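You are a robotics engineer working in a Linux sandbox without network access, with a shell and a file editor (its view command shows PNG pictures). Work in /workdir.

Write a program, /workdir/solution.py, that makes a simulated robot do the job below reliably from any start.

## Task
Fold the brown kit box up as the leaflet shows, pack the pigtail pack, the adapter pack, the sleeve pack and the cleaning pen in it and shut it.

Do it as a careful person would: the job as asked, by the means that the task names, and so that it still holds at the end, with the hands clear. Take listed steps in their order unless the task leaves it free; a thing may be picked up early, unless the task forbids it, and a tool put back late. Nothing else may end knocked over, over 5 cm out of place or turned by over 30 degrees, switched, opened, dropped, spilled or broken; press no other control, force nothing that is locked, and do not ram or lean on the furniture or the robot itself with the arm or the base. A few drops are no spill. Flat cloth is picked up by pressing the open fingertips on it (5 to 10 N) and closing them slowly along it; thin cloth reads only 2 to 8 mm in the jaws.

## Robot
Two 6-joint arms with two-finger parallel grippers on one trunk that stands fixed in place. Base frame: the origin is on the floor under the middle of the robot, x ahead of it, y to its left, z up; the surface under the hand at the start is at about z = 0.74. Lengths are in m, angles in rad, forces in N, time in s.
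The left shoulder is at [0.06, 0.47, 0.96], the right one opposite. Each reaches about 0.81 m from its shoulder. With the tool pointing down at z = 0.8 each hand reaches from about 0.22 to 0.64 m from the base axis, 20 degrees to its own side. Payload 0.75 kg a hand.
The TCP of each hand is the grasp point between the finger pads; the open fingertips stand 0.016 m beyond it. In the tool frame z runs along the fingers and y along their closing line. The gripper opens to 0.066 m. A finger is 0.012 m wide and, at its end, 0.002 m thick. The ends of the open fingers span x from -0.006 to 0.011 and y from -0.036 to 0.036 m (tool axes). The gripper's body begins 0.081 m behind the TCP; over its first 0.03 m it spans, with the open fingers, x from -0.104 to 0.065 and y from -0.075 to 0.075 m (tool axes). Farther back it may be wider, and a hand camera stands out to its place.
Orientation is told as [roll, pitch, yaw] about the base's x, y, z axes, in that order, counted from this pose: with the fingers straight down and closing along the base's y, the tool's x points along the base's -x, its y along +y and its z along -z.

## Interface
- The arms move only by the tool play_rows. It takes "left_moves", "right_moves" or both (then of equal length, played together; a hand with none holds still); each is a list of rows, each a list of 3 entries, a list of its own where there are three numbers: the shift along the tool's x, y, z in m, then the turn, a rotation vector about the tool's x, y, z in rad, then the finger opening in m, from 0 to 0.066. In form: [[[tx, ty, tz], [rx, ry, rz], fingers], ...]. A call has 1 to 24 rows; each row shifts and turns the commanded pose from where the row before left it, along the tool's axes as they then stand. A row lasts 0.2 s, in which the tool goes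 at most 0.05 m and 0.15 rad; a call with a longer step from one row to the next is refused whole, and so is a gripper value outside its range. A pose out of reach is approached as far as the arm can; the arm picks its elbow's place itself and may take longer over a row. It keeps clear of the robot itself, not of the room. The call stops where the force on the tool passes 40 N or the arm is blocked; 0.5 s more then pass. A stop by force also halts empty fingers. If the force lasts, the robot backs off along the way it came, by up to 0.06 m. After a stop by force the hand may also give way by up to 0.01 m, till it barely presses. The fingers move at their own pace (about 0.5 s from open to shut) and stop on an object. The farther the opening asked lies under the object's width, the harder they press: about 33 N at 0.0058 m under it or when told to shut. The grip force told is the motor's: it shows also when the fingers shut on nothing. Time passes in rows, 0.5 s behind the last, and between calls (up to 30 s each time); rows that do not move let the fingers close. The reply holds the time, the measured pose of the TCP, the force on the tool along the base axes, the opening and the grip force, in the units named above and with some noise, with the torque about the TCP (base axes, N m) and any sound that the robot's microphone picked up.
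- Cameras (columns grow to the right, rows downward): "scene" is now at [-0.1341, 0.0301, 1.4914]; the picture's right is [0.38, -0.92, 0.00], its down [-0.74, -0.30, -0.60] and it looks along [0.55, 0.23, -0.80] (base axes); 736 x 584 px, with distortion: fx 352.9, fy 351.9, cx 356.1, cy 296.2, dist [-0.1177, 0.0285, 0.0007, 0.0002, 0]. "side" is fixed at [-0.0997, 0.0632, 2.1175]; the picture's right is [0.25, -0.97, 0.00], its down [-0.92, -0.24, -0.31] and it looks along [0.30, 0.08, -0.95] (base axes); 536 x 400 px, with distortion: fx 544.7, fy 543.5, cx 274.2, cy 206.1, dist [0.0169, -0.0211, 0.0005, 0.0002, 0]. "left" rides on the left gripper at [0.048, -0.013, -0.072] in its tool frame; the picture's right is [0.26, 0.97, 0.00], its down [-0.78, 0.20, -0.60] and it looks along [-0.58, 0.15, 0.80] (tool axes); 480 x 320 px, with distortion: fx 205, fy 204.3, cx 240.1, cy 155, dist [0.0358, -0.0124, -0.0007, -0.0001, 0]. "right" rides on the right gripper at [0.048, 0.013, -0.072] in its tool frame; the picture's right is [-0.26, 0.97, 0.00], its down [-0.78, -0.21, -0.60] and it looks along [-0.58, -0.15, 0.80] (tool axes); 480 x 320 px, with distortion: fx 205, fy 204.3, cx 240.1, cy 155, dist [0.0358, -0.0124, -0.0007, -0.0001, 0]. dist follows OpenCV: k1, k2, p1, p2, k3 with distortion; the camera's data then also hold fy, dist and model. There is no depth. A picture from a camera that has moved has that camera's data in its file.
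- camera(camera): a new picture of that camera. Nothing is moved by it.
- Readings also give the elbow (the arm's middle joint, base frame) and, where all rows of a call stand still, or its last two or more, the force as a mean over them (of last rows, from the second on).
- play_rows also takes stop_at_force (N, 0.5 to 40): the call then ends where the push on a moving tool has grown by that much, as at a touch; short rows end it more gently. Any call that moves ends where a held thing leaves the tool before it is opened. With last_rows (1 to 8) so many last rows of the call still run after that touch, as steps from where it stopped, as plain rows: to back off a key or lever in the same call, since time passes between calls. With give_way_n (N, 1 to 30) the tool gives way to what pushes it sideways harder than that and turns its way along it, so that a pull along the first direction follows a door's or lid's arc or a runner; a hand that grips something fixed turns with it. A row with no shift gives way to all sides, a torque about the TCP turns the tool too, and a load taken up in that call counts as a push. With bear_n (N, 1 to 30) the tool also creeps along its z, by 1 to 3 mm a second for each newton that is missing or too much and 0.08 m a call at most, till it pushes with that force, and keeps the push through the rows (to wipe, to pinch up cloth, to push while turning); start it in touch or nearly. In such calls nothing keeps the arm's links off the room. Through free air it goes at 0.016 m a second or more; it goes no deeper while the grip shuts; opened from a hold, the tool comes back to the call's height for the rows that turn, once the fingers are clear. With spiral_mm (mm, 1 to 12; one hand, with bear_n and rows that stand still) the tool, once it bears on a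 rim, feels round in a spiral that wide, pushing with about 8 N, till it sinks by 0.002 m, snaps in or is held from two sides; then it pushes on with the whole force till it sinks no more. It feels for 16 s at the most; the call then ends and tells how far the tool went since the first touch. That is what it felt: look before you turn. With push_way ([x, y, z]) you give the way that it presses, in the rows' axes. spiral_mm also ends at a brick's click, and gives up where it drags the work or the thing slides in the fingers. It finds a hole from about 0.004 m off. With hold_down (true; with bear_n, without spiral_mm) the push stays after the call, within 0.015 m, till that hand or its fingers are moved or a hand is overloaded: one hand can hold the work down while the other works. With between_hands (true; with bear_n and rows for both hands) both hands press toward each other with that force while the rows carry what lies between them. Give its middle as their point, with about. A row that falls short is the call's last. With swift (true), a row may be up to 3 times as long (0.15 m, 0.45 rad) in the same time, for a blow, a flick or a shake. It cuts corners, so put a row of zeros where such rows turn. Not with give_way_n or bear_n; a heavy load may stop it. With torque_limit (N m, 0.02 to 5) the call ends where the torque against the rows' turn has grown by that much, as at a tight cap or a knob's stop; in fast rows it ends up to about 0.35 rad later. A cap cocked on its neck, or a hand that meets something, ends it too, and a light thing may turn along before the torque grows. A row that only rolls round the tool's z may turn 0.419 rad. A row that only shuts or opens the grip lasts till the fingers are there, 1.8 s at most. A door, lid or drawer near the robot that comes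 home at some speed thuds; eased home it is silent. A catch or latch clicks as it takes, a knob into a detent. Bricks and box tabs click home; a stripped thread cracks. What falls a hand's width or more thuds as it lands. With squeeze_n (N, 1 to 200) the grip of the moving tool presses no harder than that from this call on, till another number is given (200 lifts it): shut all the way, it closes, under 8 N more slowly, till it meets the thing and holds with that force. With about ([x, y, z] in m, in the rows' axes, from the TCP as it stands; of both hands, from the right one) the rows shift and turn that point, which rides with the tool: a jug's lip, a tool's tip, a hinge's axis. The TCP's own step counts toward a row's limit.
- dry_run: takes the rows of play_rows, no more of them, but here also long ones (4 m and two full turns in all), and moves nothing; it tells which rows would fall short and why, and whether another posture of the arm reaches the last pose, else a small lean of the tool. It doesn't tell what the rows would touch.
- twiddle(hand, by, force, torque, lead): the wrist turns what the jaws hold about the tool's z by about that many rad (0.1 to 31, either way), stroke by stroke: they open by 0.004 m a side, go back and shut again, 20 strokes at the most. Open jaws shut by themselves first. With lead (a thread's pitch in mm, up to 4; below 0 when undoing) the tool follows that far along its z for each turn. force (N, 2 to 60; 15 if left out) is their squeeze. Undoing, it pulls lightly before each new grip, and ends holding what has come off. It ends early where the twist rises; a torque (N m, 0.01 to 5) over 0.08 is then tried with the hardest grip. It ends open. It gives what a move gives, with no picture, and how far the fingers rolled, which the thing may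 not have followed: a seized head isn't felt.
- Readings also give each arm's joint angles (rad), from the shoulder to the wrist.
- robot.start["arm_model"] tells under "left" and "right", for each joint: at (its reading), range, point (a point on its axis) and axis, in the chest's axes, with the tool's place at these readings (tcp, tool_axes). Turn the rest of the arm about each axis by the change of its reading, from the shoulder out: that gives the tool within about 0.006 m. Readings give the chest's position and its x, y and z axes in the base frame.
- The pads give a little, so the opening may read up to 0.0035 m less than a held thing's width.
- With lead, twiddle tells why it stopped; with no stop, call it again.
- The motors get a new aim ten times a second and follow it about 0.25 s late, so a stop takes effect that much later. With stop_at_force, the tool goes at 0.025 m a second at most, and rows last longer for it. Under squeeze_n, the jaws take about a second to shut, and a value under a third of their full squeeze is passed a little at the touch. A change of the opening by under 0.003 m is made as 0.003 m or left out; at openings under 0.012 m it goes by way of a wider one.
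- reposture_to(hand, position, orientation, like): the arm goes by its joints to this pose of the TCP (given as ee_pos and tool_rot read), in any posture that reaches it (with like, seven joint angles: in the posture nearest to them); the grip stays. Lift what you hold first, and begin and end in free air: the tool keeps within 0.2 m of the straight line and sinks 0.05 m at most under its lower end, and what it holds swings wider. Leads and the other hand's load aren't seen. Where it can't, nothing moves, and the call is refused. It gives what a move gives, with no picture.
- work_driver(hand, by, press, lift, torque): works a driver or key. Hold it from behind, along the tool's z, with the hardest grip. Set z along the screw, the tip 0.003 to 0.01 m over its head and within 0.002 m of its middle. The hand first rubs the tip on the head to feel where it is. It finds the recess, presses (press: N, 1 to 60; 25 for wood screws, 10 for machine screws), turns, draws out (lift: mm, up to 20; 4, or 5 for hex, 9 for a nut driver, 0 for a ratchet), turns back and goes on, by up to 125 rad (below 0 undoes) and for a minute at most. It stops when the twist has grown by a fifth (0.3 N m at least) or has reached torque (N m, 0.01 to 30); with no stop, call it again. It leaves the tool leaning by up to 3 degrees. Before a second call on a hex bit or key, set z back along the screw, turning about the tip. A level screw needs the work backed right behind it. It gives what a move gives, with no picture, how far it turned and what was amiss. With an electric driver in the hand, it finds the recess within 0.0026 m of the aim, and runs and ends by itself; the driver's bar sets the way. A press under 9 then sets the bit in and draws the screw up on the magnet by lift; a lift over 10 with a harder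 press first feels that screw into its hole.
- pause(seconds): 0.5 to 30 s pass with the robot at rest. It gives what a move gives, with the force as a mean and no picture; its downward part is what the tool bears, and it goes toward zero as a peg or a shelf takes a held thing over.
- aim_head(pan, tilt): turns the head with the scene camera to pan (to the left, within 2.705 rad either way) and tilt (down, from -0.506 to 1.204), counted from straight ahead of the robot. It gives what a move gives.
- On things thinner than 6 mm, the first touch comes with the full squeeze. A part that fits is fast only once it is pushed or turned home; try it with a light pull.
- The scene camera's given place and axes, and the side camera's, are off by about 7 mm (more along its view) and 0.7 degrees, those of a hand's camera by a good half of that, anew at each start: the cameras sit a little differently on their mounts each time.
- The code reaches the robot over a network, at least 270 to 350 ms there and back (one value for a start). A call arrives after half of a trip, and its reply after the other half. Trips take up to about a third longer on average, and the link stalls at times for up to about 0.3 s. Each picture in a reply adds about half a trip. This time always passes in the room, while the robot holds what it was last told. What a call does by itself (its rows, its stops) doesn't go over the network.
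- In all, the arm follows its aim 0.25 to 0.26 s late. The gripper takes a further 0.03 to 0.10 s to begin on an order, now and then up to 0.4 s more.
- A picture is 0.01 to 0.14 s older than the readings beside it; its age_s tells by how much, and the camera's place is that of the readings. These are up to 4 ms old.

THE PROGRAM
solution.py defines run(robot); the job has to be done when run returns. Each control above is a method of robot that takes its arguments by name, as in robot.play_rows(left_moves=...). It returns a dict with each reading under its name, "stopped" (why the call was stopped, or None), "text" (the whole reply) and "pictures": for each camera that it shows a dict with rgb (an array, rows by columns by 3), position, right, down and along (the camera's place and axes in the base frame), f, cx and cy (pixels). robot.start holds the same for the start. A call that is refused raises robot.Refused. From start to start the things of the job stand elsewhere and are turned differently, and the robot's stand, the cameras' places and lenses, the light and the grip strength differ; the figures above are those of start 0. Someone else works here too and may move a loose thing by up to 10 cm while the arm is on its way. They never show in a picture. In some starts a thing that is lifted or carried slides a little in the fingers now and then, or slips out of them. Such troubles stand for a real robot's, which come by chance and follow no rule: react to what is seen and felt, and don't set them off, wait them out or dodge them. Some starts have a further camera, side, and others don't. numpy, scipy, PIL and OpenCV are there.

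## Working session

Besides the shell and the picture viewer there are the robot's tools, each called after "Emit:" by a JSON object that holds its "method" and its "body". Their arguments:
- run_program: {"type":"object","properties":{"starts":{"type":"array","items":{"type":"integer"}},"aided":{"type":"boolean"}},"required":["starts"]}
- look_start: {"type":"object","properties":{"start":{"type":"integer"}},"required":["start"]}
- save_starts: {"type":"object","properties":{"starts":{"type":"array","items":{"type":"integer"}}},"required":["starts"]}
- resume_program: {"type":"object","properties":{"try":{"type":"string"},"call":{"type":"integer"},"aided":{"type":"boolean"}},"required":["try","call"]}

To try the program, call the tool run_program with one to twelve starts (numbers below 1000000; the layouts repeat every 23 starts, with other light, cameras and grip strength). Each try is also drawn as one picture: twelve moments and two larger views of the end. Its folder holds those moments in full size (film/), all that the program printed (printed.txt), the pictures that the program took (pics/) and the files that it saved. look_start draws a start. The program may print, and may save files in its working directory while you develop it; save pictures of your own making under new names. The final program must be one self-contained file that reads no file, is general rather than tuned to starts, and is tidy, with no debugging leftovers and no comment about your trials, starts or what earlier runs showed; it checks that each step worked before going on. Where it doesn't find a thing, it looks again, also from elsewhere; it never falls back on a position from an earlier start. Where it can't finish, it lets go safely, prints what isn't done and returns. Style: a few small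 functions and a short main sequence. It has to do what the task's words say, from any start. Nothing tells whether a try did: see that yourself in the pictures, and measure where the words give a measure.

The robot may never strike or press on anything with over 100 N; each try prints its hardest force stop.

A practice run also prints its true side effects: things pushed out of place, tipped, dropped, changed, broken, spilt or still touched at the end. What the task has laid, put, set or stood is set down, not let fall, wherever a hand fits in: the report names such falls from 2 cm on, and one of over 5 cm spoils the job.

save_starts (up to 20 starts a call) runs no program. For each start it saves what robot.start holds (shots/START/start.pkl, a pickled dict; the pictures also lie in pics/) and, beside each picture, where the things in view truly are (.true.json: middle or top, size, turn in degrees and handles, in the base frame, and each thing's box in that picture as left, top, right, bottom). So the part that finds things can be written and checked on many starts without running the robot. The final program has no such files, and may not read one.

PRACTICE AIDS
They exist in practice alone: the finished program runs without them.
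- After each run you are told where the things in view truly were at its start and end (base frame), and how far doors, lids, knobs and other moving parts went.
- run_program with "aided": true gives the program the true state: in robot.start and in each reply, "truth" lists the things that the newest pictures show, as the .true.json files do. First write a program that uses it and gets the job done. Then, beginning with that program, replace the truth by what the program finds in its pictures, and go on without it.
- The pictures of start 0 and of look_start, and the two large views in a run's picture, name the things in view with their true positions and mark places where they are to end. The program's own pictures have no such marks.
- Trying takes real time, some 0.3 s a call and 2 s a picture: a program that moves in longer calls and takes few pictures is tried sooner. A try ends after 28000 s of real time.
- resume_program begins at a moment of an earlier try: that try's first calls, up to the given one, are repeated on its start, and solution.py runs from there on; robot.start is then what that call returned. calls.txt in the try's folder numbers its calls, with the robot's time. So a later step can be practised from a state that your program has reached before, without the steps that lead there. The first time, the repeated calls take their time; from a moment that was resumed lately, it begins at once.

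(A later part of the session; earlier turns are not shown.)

Emit:
{"method": "run_program", "body": {"starts": [257,280,186,187,189,190,191,192,193,194,195,196]}}

```text
start 257: the program ran to its end; ended at 1616 s after 817 calls; force stops 1, the hardest at 40 N; side effects: kit box left back ear is still touched; picture: runs/126_start257/film.png
truly, at the start (base frame, m): brown kit box middle [0.272, 0.097, 0.741], turned 32.0 degrees; pigtail pack middle [0.601, 0.156, 0.75], turned 158.0 degrees; brown kit box inside top [0.271, 0.099, 0.743], turned 32.0 degrees; adapter pack middle [0.544, -0.007, 0.751], turned 178.0 degrees; sleeve pack middle [0.568, -0.162, 0.749], turned 116.0 degrees; cleaning pen middle [0.45, -0.175, 0.749], turned -73.0 degrees; brown kit box right side middle [0.372, 0.16, 0.741], turned to 0.0 degrees (shut 90.0, open 0.0); brown kit box right front ear middle [0.434, 0.06, 0.741], turned to -0.0 degrees (shut 90.0, open 0.0); brown kit box front wall middle [0.335, -0.003, 0.741], turned to -0.0 degrees (shut 90.0, open 0.0); brown kit box wall top middle [0.35, -0.028, 0.741], turned to -0.0 degrees (shut 90.0, open 0.0); brown kit box right back ear middle [0.309, 0.259, 0.741], turned to 0.0 degrees (shut 90.0, open 0.0); brown kit box back wall middle [0.209, 0.197, 0.741], turned to -0.0 degrees (shut 90.0, open 0.0); brown kit box inner wall middle [0.366, -0.053, 0.741], turned to -0.0 degrees (shut 90.0, open 0.0); brown kit box left side middle [0.172, 0.034, 0.741], turned to 0.0 degrees (shut 90.0, open 0.0); brown kit box left front ear middle [0.234, -0.065, 0.741], turned to -0.0 degrees (shut 90.0, open 0.0); brown kit box left back ear middle [0.109, 0.134, 0.741], turned to 0.0 degrees (shut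 90.0, open 0.0)
truly, at the end (base frame, m): brown kit box middle [0.3, 0.094, 0.742], turned 21.0 degrees; pigtail pack middle [0.601, 0.156, 0.75], turned 158.0 degrees; brown kit box inside top [0.299, 0.096, 0.743], turned 21.0 degrees; adapter pack middle [0.543, 0.055, 0.751], turned -170.0 degrees; sleeve pack middle [0.59, -0.156, 0.749], turned 179.0 degrees; cleaning pen middle [0.536, -0.266, 0.749], turned -136.0 degrees; leaflet middle [0.437, 0.435, 0.873], turned -40.0 degrees; brown kit box right lid wing middle [0.314, 0.352, 0.742], turned to 0.1 degrees (shut 90.0, open 0.0); brown kit box right back ear middle [0.351, 0.24, 0.766], turned to -0.7 degrees (shut 90.0, open 0.0); brown kit box lid middle [0.215, 0.309, 0.741], turned to 0.0 degrees (shut 90.0, open 0.0); brown kit box lid flap middle [0.176, 0.41, 0.742], turned to 0.0 degrees (shut 90.0, open 0.0); brown kit box back wall middle [0.257, 0.204, 0.741], turned to 0.0 degrees (shut 90.0, open 0.0); brown kit box left back ear middle [0.179, 0.171, 0.769], turned to 20.0 degrees (shut 90.0, open 0.0); brown kit box left lid wing middle [0.114, 0.273, 0.742], turned to 0.1 degrees (shut 90.0, open 0.0); brown kit box right side middle [0.394, 0.131, 0.767], turned to 69.6 degrees (shut 90.0, open 0.0); brown kit box left side middle [0.212, 0.059, 0.768], turned to 82.8 degrees (shut 90.0, open 0.0)
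truly, parts that move: brown kit box right side turns from 90 (shut) to 0 (open) degrees: 0 at the start, 0 to 136.7 on the way, 69.6 at the end; brown kit box right front ear turns from 90 (shut) to 0 (open) degrees: -0 at the start, -3.4 to 1.4 on the way, 0.9 at the end; brown kit box front wall turns from 90 (shut) to 0 (open) degrees: -0 at the start, -1 to 0.1 on the way, -0 at the end; brown kit box wall top turns from 90 (shut) to 0 (open) degrees: -0 at the start, -0.2 to 0.2 on the way, -0 at the end; brown kit box right back ear turns from 90 (shut) to 0 (open) degrees: 0 at the start, -3.4 to 0 on the way, -0.7 at the end; brown kit box back wall turns from 90 (shut) to 0 (open) degrees: -0 at the start, -0.1 to 0.1 on the way, 0 at the end; brown kit box inner wall turns from 90 (shut) to 0 (open) degrees: -0 at the start, -0 to 0.6 on the way, 0 at the end; brown kit box left side turns from 90 (shut) to 0 (open) degrees: 0 at the start, 0 to 138.7 on the way, 82.8 at the end
Could not fold the ears in: the box could not be slid.
Could not fold the ears in: the box could not be slid.
Could not fold the ears in: the box could not be slid.
Could not fold the ears in: the box could not be slid.
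NOT DONE fold_ears

start 280: the program ran to its end; ended at 1929 s after 970 calls; force stops 0; side effects: kit box left side is still touched; picture: runs/126_start280/film.png
truly, at the start (base frame, m): brown kit box middle [0.272, 0.097, 0.741], turned 32.0 degrees; pigtail pack middle [0.601, 0.156, 0.75], turned 158.0 degrees; brown kit box inside top [0.271, 0.099, 0.743], turned 32.0 degrees; adapter pack middle [0.544, -0.006, 0.751], turned 178.0 degrees; sleeve pack middle [0.568, -0.161, 0.749], turned 116.0 degrees; cleaning pen middle [0.45, -0.175, 0.749], turned -73.0 degrees; leaflet middle [0.424, 0.419, 0.873], turned -36.0 degrees; brown kit box right side middle [0.372, 0.16, 0.741], turned to 0.0 degrees (shut 90.0, open 0.0); brown kit box right back ear middle [0.309, 0.259, 0.741], turned to 0.0 degrees (shut 90.0, open 0.0); brown kit box inner wall middle [0.366, -0.053, 0.741], turned to -0.0 degrees (shut 90.0, open 0.0); brown kit box wall top middle [0.35, -0.028, 0.741], turned to -0.0 degrees (shut 90.0, open 0.0); brown kit box right front ear middle [0.434, 0.06, 0.741], turned to -0.0 degrees (shut 90.0, open 0.0); brown kit box left front ear middle [0.234, -0.065, 0.741], turned to -0.0 degrees (shut 90.0, open 0.0); brown kit box front wall middle [0.335, -0.003, 0.741], turned to -0.0 degrees (shut 90.0, open 0.0); brown kit box right lid wing middle [0.238, 0.353, 0.741], turned to 0.0 degrees (shut 90.0, open 0.0); brown kit box back wall middle [0.209, 0.197, 0.741], turned to -0.0 degrees (shut 90.0, open 0.0)
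truly, at the end (base frame, m): brown kit box middle [0.299, 0.042, 0.742], turned 14.0 degrees; pigtail pack middle [0.604, 0.159, 0.75], turned 155.0 degrees; brown kit box inside top [0.298, 0.044, 0.743], turned 14.0 degrees; adapter pack middle [0.558, 0.105, 0.751], turned 135.0 degrees; sleeve pack middle [0.592, -0.153, 0.749], turned 89.0 degrees; cleaning pen middle [0.539, -0.265, 0.749], turned -137.0 degrees; leaflet middle [0.434, 0.432, 0.873], turned -39.0 degrees; brown kit box lid flap middle [0.217, 0.372, 0.742], turned to 0.2 degrees (shut 90.0, open 0.0); brown kit box lid middle [0.243, 0.267, 0.741], turned to 0.1 degrees (shut 90.0, open 0.0); brown kit box right lid wing middle [0.347, 0.296, 0.742], turned to 0.1 degrees (shut 90.0, open 0.0); brown kit box right back ear middle [0.349, 0.142, 0.776], turned to 97.1 degrees (shut 90.0, open 0.0); brown kit box back wall middle [0.27, 0.157, 0.742], turned to -0.1 degrees (shut 90.0, open 0.0); brown kit box left back ear middle [0.21, 0.109, 0.775], turned to 94.4 degrees (shut 90.0, open 0.0); brown kit box inner wall middle [0.341, -0.13, 0.742], turned to 0.0 degrees (shut 90.0, open 0.0); brown kit box left front ear middle [0.252, -0.071, 0.774], turned to 68.4 degrees (shut 90.0, open 0.0); brown kit box wall top middle [0.334, -0.102, 0.742], turned to 0.1 degrees (shut 90.0, open 0.0)
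truly, parts that move: brown kit box right side turns from 90 (shut) to 0 (open) degrees: 0 at the start, 0 to 134.4 on the way, 70 at the end; brown kit box right back ear turns from 90 (shut) to 0 (open) degrees: 0 at the start, -0.9 to 172 on the way, 97.1 at the end; brown kit box inner wall turns from 90 (shut) to 0 (open) degrees: -0 at the start, -0 to 2.6 on the way, 0 at the end; brown kit box wall top turns from 90 (shut) to 0 (open) degrees: -0 at the start, -0.3 to 2.4 on the way, 0.1 at the end; brown kit box right front ear turns from 90 (shut) to 0 (open) degrees: -0 at the start, -0.9 to 124.1 on the way, 66.2 at the end; brown kit box left front ear turns from 90 (shut) to 0 (open) degrees: -0 at the start, -7.9 to 127.4 on the way, 68.4 at the end; brown kit box front wall turns from 90 (shut) to 0 (open) degrees: -0 at the start, -0.4 to 0.6 on the way, -0 at the end; brown kit box right lid wing turns from 90 (shut) to 0 (open) degrees: 0 at the start, -0.1 to 0.1 on the way, 0.1 at the end
Could not fold the ears in: the box could not be slid.
Could not fold the ears in: an ear is not folded in.
Could not fold the ears in: an ear is not folded in.
Could not fold the ears in: an ear is not folded in.
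NOT DONE fold_ears

start 186: the program ran to its end; ended at 1287 s after 647 calls; force stops 2, the hardest at 40 N; side effects: none; picture: runs/126_start186/film.png
truly, at the start (base frame, m): brown kit box middle [0.36, 0.152, 0.741], turned 7.0 degrees; pigtail pack middle [0.523, -0.175, 0.75], turned -86.0 degrees; brown kit box inside top [0.36, 0.154, 0.743], turned 7.0 degrees; adapter pack middle [0.446, -0.165, 0.751], turned 168.0 degrees; sleeve pack middle [0.365, -0.141, 0.749], turned -91.0 degrees; cleaning pen middle [0.285, -0.123, 0.749], turned 79.0 degrees; brown kit box front wall middle [0.375, 0.035, 0.741], turned to -0.0 degrees (shut 90.0, open 0.0); brown kit box left side middle [0.243, 0.137, 0.741], turned to 0.0 degrees (shut 90.0, open 0.0); brown kit box wall top middle [0.379, 0.005, 0.741], turned to -0.0 degrees (shut 90.0, open 0.0); brown kit box left front ear middle [0.258, 0.02, 0.741], turned to -0.0 degrees (shut 90.0, open 0.0); brown kit box inner wall middle [0.383, -0.024, 0.741], turned to -0.0 degrees (shut 90.0, open 0.0); brown kit box right side middle [0.477, 0.167, 0.741], turned to 0.0 degrees (shut 90.0, open 0.0); brown kit box back wall middle [0.345, 0.269, 0.741], turned to -0.0 degrees (shut 90.0, open 0.0); brown kit box right front ear middle [0.492, 0.051, 0.741], turned to -0.0 degrees (shut 90.0, open 0.0); brown kit box left back ear middle [0.228, 0.253, 0.741], turned to 0.0 degrees (shut 90.0, open 0.0); brown kit box right back ear middle [0.462, 0.284, 0.741], turned to 0.0 degrees (shut 90.0, open 0.0)
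truly, at the end (base frame, m): brown kit box middle [0.38, -0.106, 0.741], turned 0.0 degrees; pigtail pack middle [0.342, -0.134, 0.753], turned -90.0 degrees; brown kit box inside top [0.38, -0.104, 0.743], turned 0.0 degrees; adapter pack middle [0.345, -0.059, 0.754], turned 89.0 degrees; sleeve pack middle [0.425, -0.137, 0.752], turned -90.0 degrees; cleaning pen middle [0.39, -0.066, 0.752], turned 90.0 degrees; brown kit box wall top middle [0.381, -0.194, 0.794], turned to 93.0 degrees (shut 90.0, open 0.0); brown kit box left front ear middle [0.318, -0.194, 0.768], turned to 89.6 degrees (shut 90.0, open 0.0); brown kit box front wall middle [0.381, -0.197, 0.768], turned to 89.5 degrees (shut 90.0, open 0.0); brown kit box lid flap middle [0.381, -0.186, 0.773], turned to 87.4 degrees (shut 90.0, open 0.0); brown kit box inner wall middle [0.381, -0.19, 0.768], turned to 86.3 degrees (shut 90.0, open 0.0); brown kit box right front ear middle [0.443, -0.193, 0.768], turned to 89.6 degrees (shut 90.0, open 0.0); brown kit box left lid wing middle [0.294, -0.103, 0.774], turned to 93.3 degrees (shut 90.0, open 0.0); brown kit box left side middle [0.288, -0.106, 0.768], turned to 89.6 degrees (shut 90.0, open 0.0); brown kit box lid middle [0.38, -0.098, 0.795], turned to 92.3 degrees (shut 90.0, open 0.0)
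truly, parts that move: brown kit box front wall turns from 90 (shut) to 0 (open) degrees: -0 at the start, -0.1 to 91.7 on the way, 89.5 at the end; brown kit box left side turns from 90 (shut) to 0 (open) degrees: 0 at the start, 0 to 138.7 on the way, 89.6 at the end; brown kit box wall top turns from 90 (shut) to 0 (open) degrees: -0 at the start, -0.2 to 111.8 on the way, 93 at the end; brown kit box left front ear turns from 90 (shut) to 0 (open) degrees: -0 at the start, -7.1 to 115 on the way, 89.6 at the end; brown kit box inner wall turns from 90 (shut) to 0 (open) degrees: -0 at the start, -1 to 110.4 on the way, 86.3 at the end; brown kit box right side turns from 90 (shut) to 0 (open) degrees: 0 at the start, 0 to 135.1 on the way, 89.6 at the end; brown kit box back wall turns from 90 (shut) to 0 (open) degrees: -0 at the start, -2.3 to 90.4 on the way, 87.6 at the end; brown kit box right front ear turns from 90 (shut) to 0 (open) degrees: -0 at the start, -1.4 to 120.1 on the way, 89.6 at the end
done

start 187: the program ran to its end; ended at 1329 s after 655 calls; force stops 1, the hardest at 40 N; side effects: none; picture: runs/126_start187/film.png
truly, at the start (base frame, m): brown kit box middle [0.367, 0.068, 0.741], turned 31.0 degrees; pigtail pack middle [0.535, -0.273, 0.75], turned 49.0 degrees; brown kit box inside top [0.366, 0.069, 0.743], turned 31.0 degrees; adapter pack middle [0.379, -0.199, 0.751], turned 112.0 degrees; sleeve pack middle [0.635, -0.193, 0.749], turned -166.0 degrees; cleaning pen middle [0.477, -0.171, 0.749], turned -128.0 degrees; brown kit box left back ear middle [0.205, 0.108, 0.741], turned to 0.0 degrees (shut 90.0, open 0.0); brown kit box left side middle [0.266, 0.007, 0.741], turned to 0.0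 degrees (shut 90.0, open 0.0); brown kit box back wall middle [0.306, 0.169, 0.741], turned to -0.0 degrees (shut 90.0, open 0.0); brown kit box left lid wing middle [0.154, 0.214, 0.741], turned to 0.0 degrees (shut 90.0, open 0.0); brown kit box left front ear middle [0.326, -0.094, 0.741], turned to -0.0 degrees (shut 90.0, open 0.0); brown kit box lid middle [0.249, 0.266, 0.741], turned to -0.0 degrees (shut 90.0, open 0.0); brown kit box front wall middle [0.428, -0.034, 0.741], turned to -0.0 degrees (shut 90.0, open 0.0); brown kit box right back ear middle [0.408, 0.229, 0.741], turned to 0.0 degrees (shut 90.0, open 0.0); brown kit box right side middle [0.469, 0.128, 0.741], turned to -0.0 degrees (shut 90.0, open 0.0); brown kit box wall top middle [0.443, -0.06, 0.741], turned to -0.0 degrees (shut 90.0, open 0.0)
truly, at the end (base frame, m): brown kit box middle [0.365, -0.098, 0.741], turned -2.0 degrees; pigtail pack middle [0.329, -0.123, 0.753], turned 87.0 degrees; brown kit box inside top [0.365, -0.096, 0.743], turned -2.0 degrees; adapter pack middle [0.335, -0.047, 0.754], turned 87.0 degrees; sleeve pack middle [0.409, -0.125, 0.752], turned -94.0 degrees; cleaning pen middle [0.376, -0.078, 0.752], turned -93.0 degrees; brown kit box wall top middle [0.362, -0.187, 0.795], turned to 82.7 degrees (shut 90.0, open 0.0); brown kit box left front ear middle [0.3, -0.185, 0.768], turned to 89.6 degrees (shut 90.0, open 0.0); brown kit box front wall middle [0.362, -0.19, 0.768], turned to 89.5 degrees (shut 90.0, open 0.0); brown kit box lid flap middle [0.363, -0.178, 0.773], turned to 87.6 degrees (shut 90.0, open 0.0); brown kit box inner wall middle [0.363, -0.183, 0.769], turned to 96.4 degrees (shut 90.0, open 0.0); brown kit box right front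 ear middle [0.425, -0.188, 0.768], turned to 89.6 degrees (shut 90.0, open 0.0); brown kit box lid middle [0.365, -0.091, 0.795], turned to 92.1 degrees (shut 90.0, open 0.0); brown kit box left lid wing middle [0.28, -0.092, 0.774], turned to 93.4 degrees (shut 90.0, open 0.0); brown kit box left side middle [0.273, -0.095, 0.768], turned to 89.3 degrees (shut 90.0, open 0.0); brown kit box right lid wing middle [0.451, -0.097, 0.774], turned to 93.4 degrees (shut 90.0, open 0.0)
truly, parts that move: brown kit box left back ear turns from 90 (shut) to 0 (open) degrees: 0 at the start, -4.1 to 167.9 on the way, 89.6 at the end; brown kit box left side turns from 90 (shut) to 0 (open) degrees: 0 at the start, 0 to 137.1 on the way, 89.3 at the end; brown kit box back wall turns from 90 (shut) to 0 (open) degrees: -0 at the start, -2.1 to 90.4 on the way, 87.6 at the end; brown kit box left lid wing turns from 90 (shut) to 0 (open) degrees: 0 at the start, 0 to 172 on the way, 93.4 at the end; brown kit box left front ear turns from 90 (shut) to 0 (open) degrees: -0 at the start, -4.1 to 111.6 on the way, 89.6 at the end; brown kit box lid turns from 90 (shut) to 0 (open) degrees: -0 at the start, -1.1 to 92.1 on the way, 92.1 at the end; brown kit box front wall turns from 90 (shut) to 0 (open) degrees: -0 at the start, -0.1 to 90.5 on the way, 89.5 at the end; brown kit box right back ear turns from 90 (shut) to 0 (open) degrees: 0 at the start, -1.4 to 170.1 on the way, 89.7 at the end
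done

start 189: the program ran to its end; ended at 1607 s after 810 calls; force stops 3, the hardest at 40 N; side effects: none; picture: runs/126_start189/film.png
truly, at the start (base frame, m): brown kit box middle [0.323, 0.05, 0.741], turned -24.0 degrees; pigtail pack middle [0.492, -0.23, 0.75], turned -60.0 degrees; brown kit box inside top [0.323, 0.051, 0.743], turned -24.0 degrees; adapter pack middle [0.23, -0.307, 0.751], turned -36.0 degrees; sleeve pack middle [0.379, -0.344, 0.749], turned 175.0 degrees; cleaning pen middle [0.367, -0.213, 0.749], turned 2.0 degrees; brown kit box right side middle [0.43, 0.001, 0.741], turned to 0.0 degrees (shut 90.0, open 0.0); brown kit box front wall middle [0.274, -0.058, 0.741], turned to -0.0 degrees (shut 90.0, open 0.0); brown kit box right front ear middle [0.382, -0.106, 0.741], turned to -0.0 degrees (shut 90.0, open 0.0); brown kit box wall top middle [0.262, -0.086, 0.741], turned to -0.0 degrees (shut 90.0, open 0.0); brown kit box inner wall middle [0.25, -0.112, 0.741], turned to -0.0 degrees (shut 90.0, open 0.0); brown kit box back wall middle [0.371, 0.157, 0.741], turned to -0.0 degrees (shut 90.0, open 0.0); brown kit box left side middle [0.215, 0.098, 0.741], turned to 0.0 degrees (shut 90.0, open 0.0); brown kit box right back ear middle [0.479, 0.108, 0.741], turned to 0.0 degrees (shut 90.0, open 0.0); brown kit box left front ear middle [0.167, -0.009, 0.741], turned to -0.0 degrees (shut 90.0, open 0.0); brown kit box left back ear middle [0.263, 0.205, 0.741], turned to 0.0 degrees (shut 90.0, open 0.0)
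truly, at the end (base frame, m): brown kit box middle [0.371, -0.102, 0.741], turned 3.0 degrees; pigtail pack middle [0.33, -0.125, 0.753], turned -90.0 degrees; brown kit box inside top [0.371, -0.1, 0.743], turned 3.0 degrees; adapter pack middle [0.334, -0.053, 0.754], turned -86.0 degrees; sleeve pack middle [0.417, -0.132, 0.752], turned 92.0 degrees; cleaning pen middle [0.378, -0.082, 0.752], turned -88.0 degrees; brown kit box wall top middle [0.375, -0.19, 0.795], turned to 87.2 degrees (shut 90.0, open 0.0); brown kit box left front ear middle [0.313, -0.193, 0.768], turned to 89.6 degrees (shut 90.0, open 0.0); brown kit box front wall middle [0.375, -0.194, 0.768], turned to 89.5 degrees (shut 90.0, open 0.0); brown kit box inner wall middle [0.375, -0.186, 0.769], turned to 92.1 degrees (shut 90.0, open 0.0); brown kit box lid flap middle [0.375, -0.182, 0.77], turned to 86.8 degrees (shut 90.0, open 0.0); brown kit box left lid wing middle [0.285, -0.102, 0.773], turned to 94.4 degrees (shut 90.0, open 0.0); brown kit box left side middle [0.279, -0.106, 0.768], turned to 89.4 degrees (shut 90.0, open 0.0); brown kit box right front ear middle [0.437, -0.187, 0.768], turned to 89.6 degrees (shut 90.0, open 0.0); brown kit box lid middle [0.37, -0.095, 0.793], turned to 93.0 degrees (shut 90.0, open 0.0)
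truly, parts that move: brown kit box right side turns from 90 (shut) to 0 (open) degrees: 0 at the start, 0 to 134.4 on the way, 89.4 at the end; brown kit box front wall turns from 90 (shut) to 0 (open) degrees: -0 at the start, -0.1 to 94.1 on the way, 89.5 at the end; brown kit box right front ear turns from 90 (shut) to 0 (open) degrees: -0 at the start, -0.4 to 119.3 on the way, 89.6 at the end; brown kit box wall top turns from 90 (shut) to 0 (open) degrees: -0 at the start, -1.6 to 87.3 on the way, 87.2 at the end; brown kit box inner wall turns from 90 (shut) to 0 (open) degrees: -0 at the start, -0.1 to 112.4 on the way, 92.1 at the end; brown kit box back wall turns from 90 (shut) to 0 (open) degrees: -0 at the start, -0.5 to 90.5 on the way, 87.7 at the end; brown kit box left side turns from 90 (shut) to 0 (open) degrees: 0 at the start, 0 to 139.5 on the way, 89.4 at the end; brown kit box right back ear turns from 90 (shut) to 0 (open) degrees: 0 at the start, -0.4 to 171.7 on the way, 89.6 at the end
Could not crease the wall top: the right hand was stopped: stopped in row 8 (right hand): the force on the tool passed its limit at 40 N (the readings are from after the stop); the commanded pose is now the measured one.
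Could not lock the front wall: the right hand was stopped: stopped in row 8 (right hand): the force on the tool passed its limit at 40 N (the readings are from after the stop); the commanded pose is now the measured one.
done

start 190: the program ran to its end; ended at 1631 s after 801 calls; force stops 1, the hardest at 40 N; side effects: none; picture: runs/126_start190/film.png
truly, at the start (base frame, m): brown kit box middle [0.318, 0.203, 0.741], turned 25.0 degrees; pigtail pack middle [0.599, -0.069, 0.75], turned 142.0 degrees; brown kit box inside top [0.317, 0.205, 0.743], turned 25.0 degrees; adapter pack middle [0.494, -0.012, 0.751], turned 74.0 degrees; sleeve pack middle [0.241, -0.071, 0.749], turned 107.0 degrees; cleaning pen middle [0.378, -0.127, 0.749], turned 47.0 degrees; brown kit box left front ear middle [0.261, 0.047, 0.741], turned to -0.0 degrees (shut 90.0, open 0.0); brown kit box front wall middle [0.368, 0.096, 0.741], turned to -0.0 degrees (shut 90.0, open 0.0); brown kit box left side middle [0.211, 0.153, 0.741], turned to 0.0 degrees (shut 90.0, open 0.0); brown kit box wall top middle [0.381, 0.069, 0.741], turned to -0.0 degrees (shut 90.0, open 0.0); brown kit box inner wall middle [0.393, 0.043, 0.741], turned to -0.0 degrees (shut 90.0, open 0.0); brown kit box right side middle [0.425, 0.254, 0.741], turned to 0.0 degrees (shut 90.0, open 0.0); brown kit box back wall middle [0.268, 0.311, 0.741], turned to -0.0 degrees (shut 90.0, open 0.0); brown kit box right front ear middle [0.475, 0.147, 0.741], turned to -0.0 degrees (shut 90.0, open 0.0); brown kit box left back ear middle [0.161, 0.26, 0.741], turned to 0.0 degrees (shut 90.0, open 0.0); brown kit box right back ear middle [0.375, 0.36, 0.741], turned to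 0.0 degrees (shut 90.0, open 0.0)
truly, at the end (base frame, m): brown kit box middle [0.374, -0.103, 0.741], turned -3.0 degrees; pigtail pack middle [0.336, -0.131, 0.753], turned 86.0 degrees; brown kit box inside top [0.374, -0.101, 0.743], turned -3.0 degrees; adapter pack middle [0.339, -0.059, 0.754], turned 86.0 degrees; sleeve pack middle [0.417, -0.14, 0.752], turned 86.0 degrees; cleaning pen middle [0.382, -0.065, 0.752], turned 86.0 degrees; brown kit box wall top middle [0.37, -0.191, 0.795], turned to 87.8 degrees (shut 90.0, open 0.0); brown kit box left front ear middle [0.307, -0.188, 0.768], turned to 89.6 degrees (shut 90.0, open 0.0); brown kit box front wall middle [0.369, -0.195, 0.768], turned to 89.5 degrees (shut 90.0, open 0.0); brown kit box inner wall middle [0.37, -0.188, 0.769], turned to 91.5 degrees (shut 90.0, open 0.0); brown kit box lid flap middle [0.37, -0.183, 0.77], turned to 86.7 degrees (shut 90.0, open 0.0); brown kit box right front ear middle [0.432, -0.195, 0.768], turned to 89.6 degrees (shut 90.0, open 0.0); brown kit box lid middle [0.375, -0.096, 0.793], turned to 93.0 degrees (shut 90.0, open 0.0); brown kit box left lid wing middle [0.289, -0.095, 0.773], turned to 94.0 degrees (shut 90.0, open 0.0); brown kit box left side middle [0.283, -0.098, 0.768], turned to 89.4 degrees (shut 90.0, open 0.0)
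truly, parts that move: brown kit box left front ear turns from 90 (shut) to 0 (open) degrees: -0 at the start, -8 to 114.8 on the way, 89.6 at the end; brown kit box front wall turns from 90 (shut) to 0 (open) degrees: -0 at the start, -0.4 to 91.6 on the way, 89.5 at the end; brown kit box left side turns from 90 (shut) to 0 (open) degrees: 0 at the start, 0 to 139.2 on the way, 89.4 at the end; brown kit box wall top turns from 90 (shut) to 0 (open) degrees: -0 at the start, -1.5 to 91.4 on the way, 87.8 at the end; brown kit box inner wall turns from 90 (shut) to 0 (open) degrees: -0 at the start, -0.2 to 109.4 on the way, 91.5 at the end; brown kit box right side turns from 90 (shut) to 0 (open) degrees: 0 at the start, 0 to 133 on the way, 89.4 at the end; brown kit box back wall turns from 90 (shut) to 0 (open) degrees: -0 at the start, -0.9 to 90.4 on the way, 87.7 at the end; brown kit box right front ear turns from 90 (shut) to 0 (open) degrees: -0 at the start, -0 to 118.4 on the way, 89.6 at the end
done

start 191: the program ran to its end; ended at 1380 s after 677 calls; force stops 1, the hardest at 40 N; side effects: none; picture: runs/126_start191/film.png
truly, at the start (base frame, m): brown kit box middle [0.398, 0.134, 0.741], turned 4.0 degrees; pigtail pack middle [0.546, -0.128, 0.75], turned 83.0 degrees; brown kit box inside top [0.398, 0.136, 0.743], turned 4.0 degrees; adapter pack middle [0.391, -0.226, 0.751], turned 18.0 degrees; sleeve pack middle [0.463, -0.126, 0.749], turned 102.0 degrees; cleaning pen middle [0.318, -0.105, 0.749], turned -67.0 degrees; brown kit box left side middle [0.28, 0.125, 0.741], turned to 0.0 degrees (shut 90.0, open 0.0); brown kit box left front ear middle [0.289, 0.008, 0.741], turned to -0.0 degrees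 (shut 90.0, open 0.0); brown kit box front wall middle [0.407, 0.016, 0.741], turned to -0.0 degrees (shut 90.0, open 0.0); brown kit box wall top middle [0.409, -0.013, 0.741], turned to -0.0 degrees (shut 90.0, open 0.0); brown kit box inner wall middle [0.411, -0.043, 0.741], turned to -0.0 degrees (shut 90.0, open 0.0); brown kit box left back ear middle [0.271, 0.242, 0.741], turned to 0.0 degrees (shut 90.0, open 0.0); brown kit box back wall middle [0.389, 0.252, 0.741], turned to -0.0 degrees (shut 90.0, open 0.0); brown kit box right side middle [0.515, 0.143, 0.741], turned to 0.0 degrees (shut 90.0, open 0.0); brown kit box right front ear middle [0.524, 0.026, 0.741], turned to -0.0 degrees (shut 90.0, open 0.0); brown kit box right back ear middle [0.506, 0.261, 0.741], turned to 0.0 degrees (shut 90.0, open 0.0)
truly, at the end (base frame, m): brown kit box middle [0.371, -0.102, 0.741], turned 0.0 degrees; pigtail pack middle [0.332, -0.129, 0.753], turned 90.0 degrees; brown kit box inside top [0.371, -0.1, 0.743], turned 0.0 degrees; adapter pack middle [0.335, -0.056, 0.754], turned 89.0 degrees; sleeve pack middle [0.411, -0.137, 0.752], turned 89.0 degrees; cleaning pen middle [0.38, -0.056, 0.752], turned 89.0 degrees; brown kit box wall top middle [0.37, -0.191, 0.794], turned to 91.4 degrees (shut 90.0, open 0.0); brown kit box left front ear middle [0.308, -0.19, 0.768], turned to 89.6 degrees (shut 90.0, open 0.0); brown kit box front wall middle [0.37, -0.194, 0.768], turned to 89.5 degrees (shut 90.0, open 0.0); brown kit box lid flap middle [0.37, -0.182, 0.773], turned to 87.4 degrees (shut 90.0, open 0.0); brown kit box inner wall middle [0.37, -0.187, 0.768], turned to 87.9 degrees (shut 90.0, open 0.0); brown kit box right front ear middle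 [0.433, -0.191, 0.768], turned to 89.6 degrees (shut 90.0, open 0.0); brown kit box left lid wing middle [0.285, -0.098, 0.774], turned to 93.9 degrees (shut 90.0, open 0.0); brown kit box left side middle [0.279, -0.102, 0.768], turned to 89.4 degrees (shut 90.0, open 0.0); brown kit box lid middle [0.371, -0.095, 0.795], turned to 92.3 degrees (shut 90.0, open 0.0)
truly, parts that move: brown kit box left side turns from 90 (shut) to 0 (open) degrees: 0 at the start, 0 to 139.4 on the way, 89.4 at the end; brown kit box left front ear turns from 90 (shut) to 0 (open) degrees: -0 at the start, -8.6 to 114 on the way, 89.6 at the end; brown kit box front wall turns from 90 (shut) to 0 (open) degrees: -0 at the start, -0.2 to 91.8 on the way, 89.5 at the end; brown kit box wall top turns from 90 (shut) to 0 (open) degrees: -0 at the start, -0.2 to 110.2 on the way, 91.4 at the end; brown kit box inner wall turns from 90 (shut) to 0 (open) degrees: -0 at the start, -0.2 to 109.2 on the way, 87.9 at the end; brown kit box left back ear turns from 90 (shut) to 0 (open) degrees: 0 at the start, -8.6 to 166.1 on the way, 89.5 at the end; brown kit box back wall turns from 90 (shut) to 0 (open) degrees: -0 at the start, -0.7 to 90.4 on the way, 87.6 at the end; brown kit box right side turns from 90 (shut) to 0 (open) degrees: 0 at the start, 0 to 134.6 on the way, 89.4 at the end
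done

start 192: the program ran to its end; ended at 1398 s after 716 calls; force stops 2, the hardest at 40 N; side effects: none; picture: runs/126_start192/film.png
truly, at the start (base frame, m): brown kit box middle [0.283, 0.143, 0.741], turned 4.0 degrees; pigtail pack middle [0.247, -0.232, 0.75], turned 170.0 degrees; brown kit box inside top [0.283, 0.144, 0.743], turned 4.0 degrees; adapter pack middle [0.311, -0.126, 0.751], turned -109.0 degrees; sleeve pack middle [0.509, -0.272, 0.749], turned -128.0 degrees; cleaning pen middle [0.441, -0.178, 0.749], turned -49.0 degrees; brown kit box right front ear middle [0.409, 0.033, 0.741], turned to -0.0 degrees (shut 90.0, open 0.0); brown kit box front wall middle [0.291, 0.025, 0.741], turned to -0.0 degrees (shut 90.0, open 0.0); brown kit box wall top middle [0.293, -0.005, 0.741], turned to -0.0 degrees (shut 90.0, open 0.0); brown kit box inner wall middle [0.295, -0.035, 0.741], turned to -0.0 degrees (shut 90.0, open 0.0); brown kit box right side middle [0.401, 0.151, 0.741], turned to 0.0 degrees (shut 90.0, open 0.0); brown kit box left front ear middle [0.173, 0.017, 0.741], turned to -0.0 degrees (shut 90.0, open 0.0); brown kit box left side middle [0.165, 0.135, 0.741], turned to -0.0 degrees (shut 90.0, open 0.0); brown kit box right back ear middle [0.393, 0.268, 0.741], turned to 0.0 degrees (shut 90.0, open 0.0); brown kit box back wall middle [0.275, 0.261, 0.741], turned to -0.0 degrees (shut 90.0, open 0.0); leaflet middle [0.682, 0.064, 0.873], turned -108.0 degrees
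truly, at the end (base frame, m): brown kit box middle [0.374, -0.11, 0.741], turned -3.0 degrees; pigtail pack middle [0.337, -0.135, 0.753], turned 86.0 degrees; brown kit box inside top [0.374, -0.108, 0.743], turned -3.0 degrees; adapter pack middle [0.346, -0.059, 0.754], turned -95.0 degrees; sleeve pack middle [0.411, -0.145, 0.752], turned -95.0 degrees; cleaning pen middle [0.382, -0.101, 0.752], turned -94.0 degrees; brown kit box wall top middle [0.368, -0.198, 0.795], turned to 88.7 degrees (shut 90.0, open 0.0); brown kit box left front ear middle [0.306, -0.194, 0.768], turned to 89.6 degrees (shut 90.0, open 0.0); brown kit box front wall middle [0.368, -0.202, 0.768], turned to 89.5 degrees (shut 90.0, open 0.0); brown kit box lid flap middle [0.369, -0.19, 0.773], turned to 87.4 degrees (shut 90.0, open 0.0); brown kit box inner wall middle [0.369, -0.194, 0.769], turned to 90.6 degrees (shut 90.0, open 0.0); brown kit box right front ear middle [0.431, -0.202, 0.768], turned to 89.6 degrees (shut 90.0, open 0.0); brown kit box left lid wing middle [0.288, -0.101, 0.774], turned to 93.6 degrees (shut 90.0, open 0.0); brown kit box lid middle [0.374, -0.103, 0.795], turned to 92.3 degrees (shut 90.0, open 0.0); brown kit box left side middle [0.282, -0.104, 0.768], turned to 89.3 degrees (shut 90.0, open 0.0); brown kit box right lid wing middle [0.46, -0.111, 0.774], turned to 93.0 degrees (shut 90.0, open 0.0)
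truly, parts that move: brown kit box right front ear turns from 90 (shut) to 0 (open) degrees: -0 at the start, -0.8 to 119.3 on the way, 89.6 at the end; brown kit box front wall turns from 90 (shut) to 0 (open) degrees: -0 at the start, -0.1 to 90.5 on the way, 89.5 at the end; brown kit box wall top turns from 90 (shut) to 0 (open) degrees: -0 at the start, -0.2 to 110.4 on the way, 88.7 at the end; brown kit box inner wall turns from 90 (shut) to 0 (open) degrees: -0 at the start, -0.3 to 110.1 on the way, 90.6 at the end; brown kit box right side turns from 90 (shut) to 0 (open) degrees: 0 at the start, 0 to 134.6 on the way, 89.3 at the end; brown kit box left front ear turns from 90 (shut) to 0 (open) degrees: -0 at the start, -7.1 to 112.7 on the way, 89.6 at the end; brown kit box left side turns from 90 (shut) to 0 (open) degrees: -0 at the start, -0 to 138.7 on the way, 89.3 at the end; brown kit box right back ear turns from 90 (shut) to 0 (open) degrees: 0 at the start, -0.8 to 171.5 on the way, 89.5 at the end
done

start 193: the program ran to its end; ended at 1397 s after 678 calls; force stops 3, the hardest at 43 N; side effects: none; picture: runs/126_start193/film.png
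truly, at the start (base frame, m): brown kit box middle [0.345, 0.05, 0.741], turned 16.0 degrees; pigtail pack middle [0.477, -0.225, 0.75], turned -162.0 degrees; brown kit box inside top [0.345, 0.052, 0.743], turned 16.0 degrees; adapter pack middle [0.618, -0.141, 0.751], turned 86.0 degrees; sleeve pack middle [0.362, -0.258, 0.749], turned -140.0 degrees; cleaning pen middle [0.206, -0.188, 0.749], turned -113.0 degrees; brown kit box left side middle [0.231, 0.018, 0.741], turned to 0.0 degrees (shut 90.0, open 0.0); brown kit box inner wall middle [0.393, -0.121, 0.741], turned to -0.0 degrees (shut 90.0, open 0.0); brown kit box left front ear middle [0.263, -0.095, 0.741], turned to -0.0 degrees (shut 90.0, open 0.0); brown kit box front wall middle [0.377, -0.064, 0.741], turned to -0.0 degrees (shut 90.0, open 0.0); brown kit box wall top middle [0.385, -0.092, 0.741], turned to -0.0 degrees (shut 90.0, open 0.0); brown kit box left back ear middle [0.2, 0.132, 0.741], turned to 0.0 degrees (shut 90.0, open 0.0); brown kit box back wall middle [0.313, 0.164, 0.741], turned to -0.0 degrees (shut 90.0, open 0.0); brown kit box right side middle [0.459, 0.082, 0.741], turned to 0.0 degrees (shut 90.0, open 0.0); brown kit box right front ear middle [0.49, -0.031, 0.741], turned to -0.0 degrees (shut 90.0, open 0.0); brown kit box right back ear middle [0.427, 0.195, 0.741], turned to 0.0 degrees (shut 90.0, open 0.0)
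truly, at the end (base frame, m): brown kit box middle [0.367, -0.102, 0.741], turned -3.0 degrees; pigtail pack middle [0.329, -0.122, 0.753], turned -94.0 degrees; adapter pack middle [0.333, -0.048, 0.754], turned 86.0 degrees; sleeve pack middle [0.405, -0.132, 0.752], turned 87.0 degrees; cleaning pen middle [0.378, -0.062, 0.752], turned 87.0 degrees; brown kit box wall top middle [0.362, -0.19, 0.794], turned to 91.4 degrees (shut 90.0, open 0.0); brown kit box left front ear middle [0.3, -0.187, 0.768], turned to 89.6 degrees (shut 90.0, open 0.0); brown kit box front wall middle [0.362, -0.193, 0.768], turned to 89.5 degrees (shut 90.0, open 0.0); brown kit box inner wall middle [0.362, -0.186, 0.768], turned to 87.8 degrees (shut 90.0, open 0.0); brown kit box lid flap middle [0.363, -0.182, 0.77], turned to 86.8 degrees (shut 90.0, open 0.0); brown kit box right front ear middle [0.425, -0.193, 0.768], turned to 89.6 degrees (shut 90.0, open 0.0); brown kit box lid middle [0.367, -0.095, 0.794], turned to 93.0 degrees (shut 90.0, open 0.0); brown kit box left lid wing middle [0.281, -0.094, 0.773], turned to 93.7 degrees (shut 90.0, open 0.0); brown kit box left side middle [0.275, -0.097, 0.768], turned to 89.4 degrees (shut 90.0, open 0.0); brown kit box right lid wing middle [0.452, -0.102, 0.773], turned to 93.5 degrees (shut 90.0, open 0.0)
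truly, parts that move: brown kit box left side turns from 90 (shut) to 0 (open) degrees: 0 at the start, 0 to 138.3 on the way, 89.4 at the end; brown kit box inner wall turns from 90 (shut) to 0 (open) degrees: -0 at the start, -0.2 to 109.6 on the way, 87.8 at the end; brown kit box left front ear turns from 90 (shut) to 0 (open) degrees: -0 at the start, -6.3 to 115.9 on the way, 89.6 at the end; brown kit box front wall turns from 90 (shut) to 0 (open) degrees: -0 at the start, -0.1 to 93.3 on the way, 89.5 at the end; brown kit box wall top turns from 90 (shut) to 0 (open) degrees: -0 at the start, -0.2 to 110.6 on the way, 91.4 at the end; brown kit box left back ear turns from 90 (shut) to 0 (open) degrees: 0 at the start, -6.2 to 165 on the way, 89.5 at the end; brown kit box back wall turns from 90 (shut) to 0 (open) degrees: -0 at the start, -2 to 90.5 on the way, 87.7 at the end; brown kit box right side turns from 90 (shut) to 0 (open) degrees: 0 at the start, 0 to 135.1 on the way, 89.4 at the end
done

start 194: the program ran to its end; ended at 1478 s after 696 calls; force stops 3, the hardest at 40 N; side effects: none; picture: runs/126_start194/film.png
truly, at the start (base frame, m): brown kit box middle [0.396, 0.222, 0.741], turned 4.0 degrees; pigtail pack middle [0.546, -0.124, 0.75], turned -32.0 degrees; brown kit box inside top [0.395, 0.224, 0.743], turned 4.0 degrees; adapter pack middle [0.57, -0.025, 0.751], turned -37.0 degrees; sleeve pack middle [0.349, -0.163, 0.749], turned -117.0 degrees; cleaning pen middle [0.34, -0.056, 0.749], turned -97.0 degrees; brown kit box inner wall middle [0.408, 0.045, 0.741], turned to -0.0 degrees (shut 90.0, open 0.0); brown kit box wall top middle [0.406, 0.074, 0.741], turned to -0.0 degrees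 (shut 90.0, open 0.0); brown kit box front wall middle [0.404, 0.104, 0.741], turned to -0.0 degrees (shut 90.0, open 0.0); brown kit box left side middle [0.278, 0.213, 0.741], turned to 0.0 degrees (shut 90.0, open 0.0); brown kit box left front ear middle [0.286, 0.096, 0.741], turned to -0.0 degrees (shut 90.0, open 0.0); brown kit box back wall middle [0.387, 0.34, 0.741], turned to -0.0 degrees (shut 90.0, open 0.0); brown kit box left back ear middle [0.269, 0.33, 0.741], turned to 0.0 degrees (shut 90.0, open 0.0); brown kit box right front ear middle [0.522, 0.113, 0.741], turned to -0.0 degrees (shut 90.0, open 0.0); brown kit box right side middle [0.513, 0.23, 0.741], turned to 0.0 degrees (shut 90.0, open 0.0); brown kit box right back ear middle [0.505, 0.348, 0.741], turned to 0.0 degrees (shut 90.0, open 0.0)
truly, at the end (base frame, m): brown kit box middle [0.377, -0.106, 0.741], turned -1.0 degrees; pigtail pack middle [0.34, -0.138, 0.753], turned 88.0 degrees; brown kit box inside top [0.377, -0.104, 0.743], turned -1.0 degrees; adapter pack middle [0.344, -0.059, 0.754], turned 87.0 degrees; sleeve pack middle [0.418, -0.141, 0.752], turned -92.0 degrees; cleaning pen middle [0.387, -0.091, 0.752], turned -91.0 degrees; brown kit box wall top middle [0.375, -0.194, 0.795], turned to 88.5 degrees (shut 90.0, open 0.0); brown kit box left front ear middle [0.312, -0.193, 0.768], turned to 89.6 degrees (shut 90.0, open 0.0); brown kit box front wall middle [0.374, -0.198, 0.768], turned to 89.5 degrees (shut 90.0, open 0.0); brown kit box lid flap middle [0.375, -0.186, 0.772], turned to 87.3 degrees (shut 90.0, open 0.0); brown kit box inner wall middle [0.375, -0.191, 0.769], turned to 90.8 degrees (shut 90.0, open 0.0); brown kit box right front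 ear middle [0.437, -0.196, 0.768], turned to 89.6 degrees (shut 90.0, open 0.0); brown kit box left lid wing middle [0.291, -0.1, 0.774], turned to 94.1 degrees (shut 90.0, open 0.0); brown kit box left side middle [0.285, -0.104, 0.768], turned to 89.3 degrees (shut 90.0, open 0.0); brown kit box lid middle [0.377, -0.099, 0.794], turned to 92.4 degrees (shut 90.0, open 0.0)
truly, parts that move: brown kit box inner wall turns from 90 (shut) to 0 (open) degrees: -0 at the start, -0.2 to 110.5 on the way, 90.8 at the end; brown kit box wall top turns from 90 (shut) to 0 (open) degrees: -0 at the start, -0.2 to 88.9 on the way, 88.5 at the end; brown kit box front wall turns from 90 (shut) to 0 (open) degrees: -0 at the start, -0.1 to 90.5 on the way, 89.5 at the end; brown kit box left side turns from 90 (shut) to 0 (open) degrees: 0 at the start, 0 to 138.6 on the way, 89.3 at the end; brown kit box left front ear turns from 90 (shut) to 0 (open) degrees: -0 at the start, -7 to 116.5 on the way, 89.6 at the end; brown kit box back wall turns from 90 (shut) to 0 (open) degrees: -0 at the start, -2.4 to 90.5 on the way, 87.6 at the end; brown kit box left back ear turns from 90 (shut) to 0 (open) degrees: 0 at the start, -7 to 167 on the way, 89.5 at the end; brown kit box right front ear turns from 90 (shut) to 0 (open) degrees: -0 at the start, -0.2 to 119.9 on the way, 89.6 at the end
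Could not shut the box: the lid has not come over the tray.
done

start 195: the program ran to its end; ended at 1346 s after 676 calls; force stops 1, the hardest at 40 N; side effects: none; picture: runs/126_start195/film.png
truly, at the start (base frame, m): brown kit box middle [0.401, 0.119, 0.741], turned -13.0 degrees; pigtail pack middle [0.536, -0.2, 0.75], turned 69.0 degrees; brown kit box inside top [0.401, 0.121, 0.743], turned -13.0 degrees; adapter pack middle [0.441, -0.12, 0.751], turned 9.0 degrees; sleeve pack middle [0.334, -0.24, 0.749], turned 85.0 degrees; cleaning pen middle [0.299, -0.135, 0.749], turned 42.0 degrees; brown kit box front wall middle [0.374, 0.004, 0.741], turned to -0.0 degrees (shut 90.0, open 0.0); brown kit box left front ear middle [0.259, 0.032, 0.741], turned to -0.0 degrees (shut 90.0, open 0.0); brown kit box wall top middle [0.367, -0.025, 0.741], turned to -0.0 degrees (shut 90.0, open 0.0); brown kit box left side middle [0.286, 0.146, 0.741], turned to 0.0 degrees (shut 90.0, open 0.0); brown kit box inner wall middle [0.36, -0.054, 0.741], turned to -0.0 degrees (shut 90.0, open 0.0); brown kit box right front ear middle [0.489, -0.023, 0.741], turned to -0.0 degrees (shut 90.0, open 0.0); brown kit box right side middle [0.516, 0.092, 0.741], turned to 0.0 degrees (shut 90.0, open 0.0); brown kit box back wall middle [0.428, 0.234, 0.741], turned to -0.0 degrees (shut 90.0, open 0.0); brown kit box left back ear middle [0.313, 0.26, 0.741], turned to 0.0 degrees (shut 90.0, open 0.0); brown kit box right back ear middle [0.543, 0.206, 0.741], turned to 0.0 degrees (shut 90.0, open 0.0)
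truly, at the end (base frame, m): brown kit box middle [0.37, -0.098, 0.741], turned -3.0 degrees; pigtail pack middle [0.331, -0.124, 0.753], turned 87.0 degrees; brown kit box inside top [0.37, -0.096, 0.743], turned -3.0 degrees; adapter pack middle [0.338, -0.053, 0.754], turned 85.0 degrees; sleeve pack middle [0.412, -0.132, 0.752], turned 86.0 degrees; cleaning pen middle [0.383, -0.057, 0.752], turned 86.0 degrees; brown kit box wall top middle [0.366, -0.186, 0.794], turned to 92.6 degrees (shut 90.0, open 0.0); brown kit box left front ear middle [0.303, -0.183, 0.768], turned to 89.6 degrees (shut 90.0, open 0.0); brown kit box front wall middle [0.365, -0.19, 0.768], turned to 89.5 degrees (shut 90.0, open 0.0); brown kit box inner wall middle [0.366, -0.183, 0.768], turned to 86.6 degrees (shut 90.0, open 0.0); brown kit box lid flap middle [0.366, -0.178, 0.77], turned to 86.7 degrees (shut 90.0, open 0.0); brown kit box right front ear middle [0.428, -0.189, 0.768], turned to 89.6 degrees (shut 90.0, open 0.0); brown kit box lid middle [0.37, -0.091, 0.793], turned to 93.0 degrees (shut 90.0, open 0.0); brown kit box left lid wing middle [0.285, -0.09, 0.773], turned to 93.8 degrees (shut 90.0, open 0.0); brown kit box left side middle [0.278, -0.094, 0.768], turned to 89.5 degrees (shut 90.0, open 0.0)
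truly, parts that move: brown kit box front wall turns from 90 (shut) to 0 (open) degrees: -0 at the start, -0.3 to 90.5 on the way, 89.5 at the end; brown kit box left front ear turns from 90 (shut) to 0 (open) degrees: -0 at the start, -9.3 to 113.5 on the way, 89.6 at the end; brown kit box wall top turns from 90 (shut) to 0 (open) degrees: -0 at the start, -0.2 to 110.1 on the way, 92.6 at the end; brown kit box left side turns from 90 (shut) to 0 (open) degrees: 0 at the start, 0 to 139.9 on the way, 89.5 at the end; brown kit box inner wall turns from 90 (shut) to 0 (open) degrees: -0 at the start, -0.2 to 109.4 on the way, 86.6 at the end; brown kit box right front ear turns from 90 (shut) to 0 (open) degrees: -0 at the start, -0.2 to 122.6 on the way, 89.6 at the end; brown kit box right side turns from 90 (shut) to 0 (open) degrees: 0 at the start, 0 to 134.3 on the way, 89.5 at the end; brown kit box back wall turns from 90 (shut) to 0 (open) degrees: -0 at the start, -2.3 to 90.5 on the way, 87.7 at the end
done

start 196: the program ran to its end; ended at 1326 s after 649 calls; force stops 1, the hardest at 40 N; side effects: none; picture: runs/126_start196/film.png
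truly, at the start (base frame, m): brown kit box middle [0.375, 0.16, 0.741], turned 11.0 degrees; pigtail pack middle [0.317, -0.119, 0.75], turned 172.0 degrees; brown kit box inside top [0.375, 0.162, 0.743], turned 11.0 degrees; adapter pack middle [0.568, -0.152, 0.751], turned 118.0 degrees; sleeve pack middle [0.394, -0.238, 0.749], turned 94.0 degrees; cleaning pen middle [0.237, -0.176, 0.749], turned -106.0 degrees; brown kit box left front ear middle [0.282, 0.021, 0.741], turned to -0.0 degrees (shut 90.0, open 0.0); brown kit box left side middle [0.259, 0.137, 0.741], turned to 0.0 degrees (shut 90.0, open 0.0); brown kit box front wall middle [0.398, 0.044, 0.741], turned to -0.0 degrees (shut 90.0, open 0.0); brown kit box wall top middle [0.404, 0.015, 0.741], turned to -0.0 degrees (shut 90.0, open 0.0); brown kit box inner wall middle [0.41, -0.014, 0.741], turned to -0.0 degrees (shut 90.0, open 0.0); brown kit box left back ear middle [0.236, 0.252, 0.741], turned to 0.0 degrees (shut 90.0, open 0.0); brown kit box back wall middle [0.352, 0.276, 0.741], turned to -0.0 degrees (shut 90.0, open 0.0); brown kit box right front ear middle [0.514, 0.068, 0.741], turned to -0.0 degrees (shut 90.0, open 0.0); brown kit box right side middle [0.491, 0.183, 0.741], turned to 0.0 degrees (shut 90.0, open 0.0); leaflet middle [0.638, 0.142, 0.873], turned -90.0 degrees
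truly, at the end (base frame, m): brown kit box middle [0.371, -0.1, 0.741], turned -3.0 degrees; pigtail pack middle [0.33, -0.127, 0.753], turned 85.0 degrees; brown kit box inside top [0.371, -0.098, 0.743], turned -3.0 degrees; adapter pack middle [0.338, -0.05, 0.754], turned 85.0 degrees; sleeve pack middle [0.413, -0.136, 0.752], turned 86.0 degrees; cleaning pen middle [0.382, -0.064, 0.752], turned 88.0 degrees; brown kit box wall top middle [0.367, -0.188, 0.795], turned to 85.5 degrees (shut 90.0, open 0.0); brown kit box left front ear middle [0.305, -0.186, 0.768], turned to 89.6 degrees (shut 90.0, open 0.0); brown kit box front wall middle [0.367, -0.192, 0.768], turned to 89.5 degrees (shut 90.0, open 0.0); brown kit box inner wall middle [0.367, -0.185, 0.769], turned to 93.7 degrees (shut 90.0, open 0.0); brown kit box lid flap middle [0.367, -0.18, 0.77], turned to 86.8 degrees (shut 90.0, open 0.0); brown kit box right front ear middle [0.429, -0.191, 0.768], turned to 89.6 degrees (shut 90.0, open 0.0); brown kit box lid middle [0.371, -0.093, 0.793], turned to 93.0 degrees (shut 90.0, open 0.0); brown kit box left lid wing middle [0.285, -0.092, 0.773], turned to 93.5 degrees (shut 90.0, open 0.0); brown kit box left side middle [0.279, -0.096, 0.768], turned to 89.4 degrees (shut 90.0, open 0.0)
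truly, parts that move: brown kit box left front ear turns from 90 (shut) to 0 (open) degrees: -0 at the start, -6.8 to 114.5 on the way, 89.6 at the end; brown kit box left side turns from 90 (shut) to 0 (open) degrees: 0 at the start, 0 to 138.6 on the way, 89.4 at the end; brown kit box front wall turns from 90 (shut) to 0 (open) degrees: -0 at the start, -0 to 91.3 on the way, 89.5 at the end; brown kit box wall top turns from 90 (shut) to 0 (open) degrees: -0 at the start, -0.1 to 94.4 on the way, 85.5 at the end; brown kit box inner wall turns from 90 (shut) to 0 (open) degrees: -0 at the start, -0.1 to 110.3 on the way, 93.7 at the end; brown kit box left back ear turns from 90 (shut) to 0 (open) degrees: 0 at the start, -6.7 to 167.5 on the way, 89.6 at the end; brown kit box back wall turns from 90 (shut) to 0 (open) degrees: -0 at the start, -0.7 to 90.4 on the way, 87.7 at the end; brown kit box right front ear turns from 90 (shut) to 0 (open) degrees: -0 at the start, -1.4 to 121.8 on the way, 89.6 at the end
done
```

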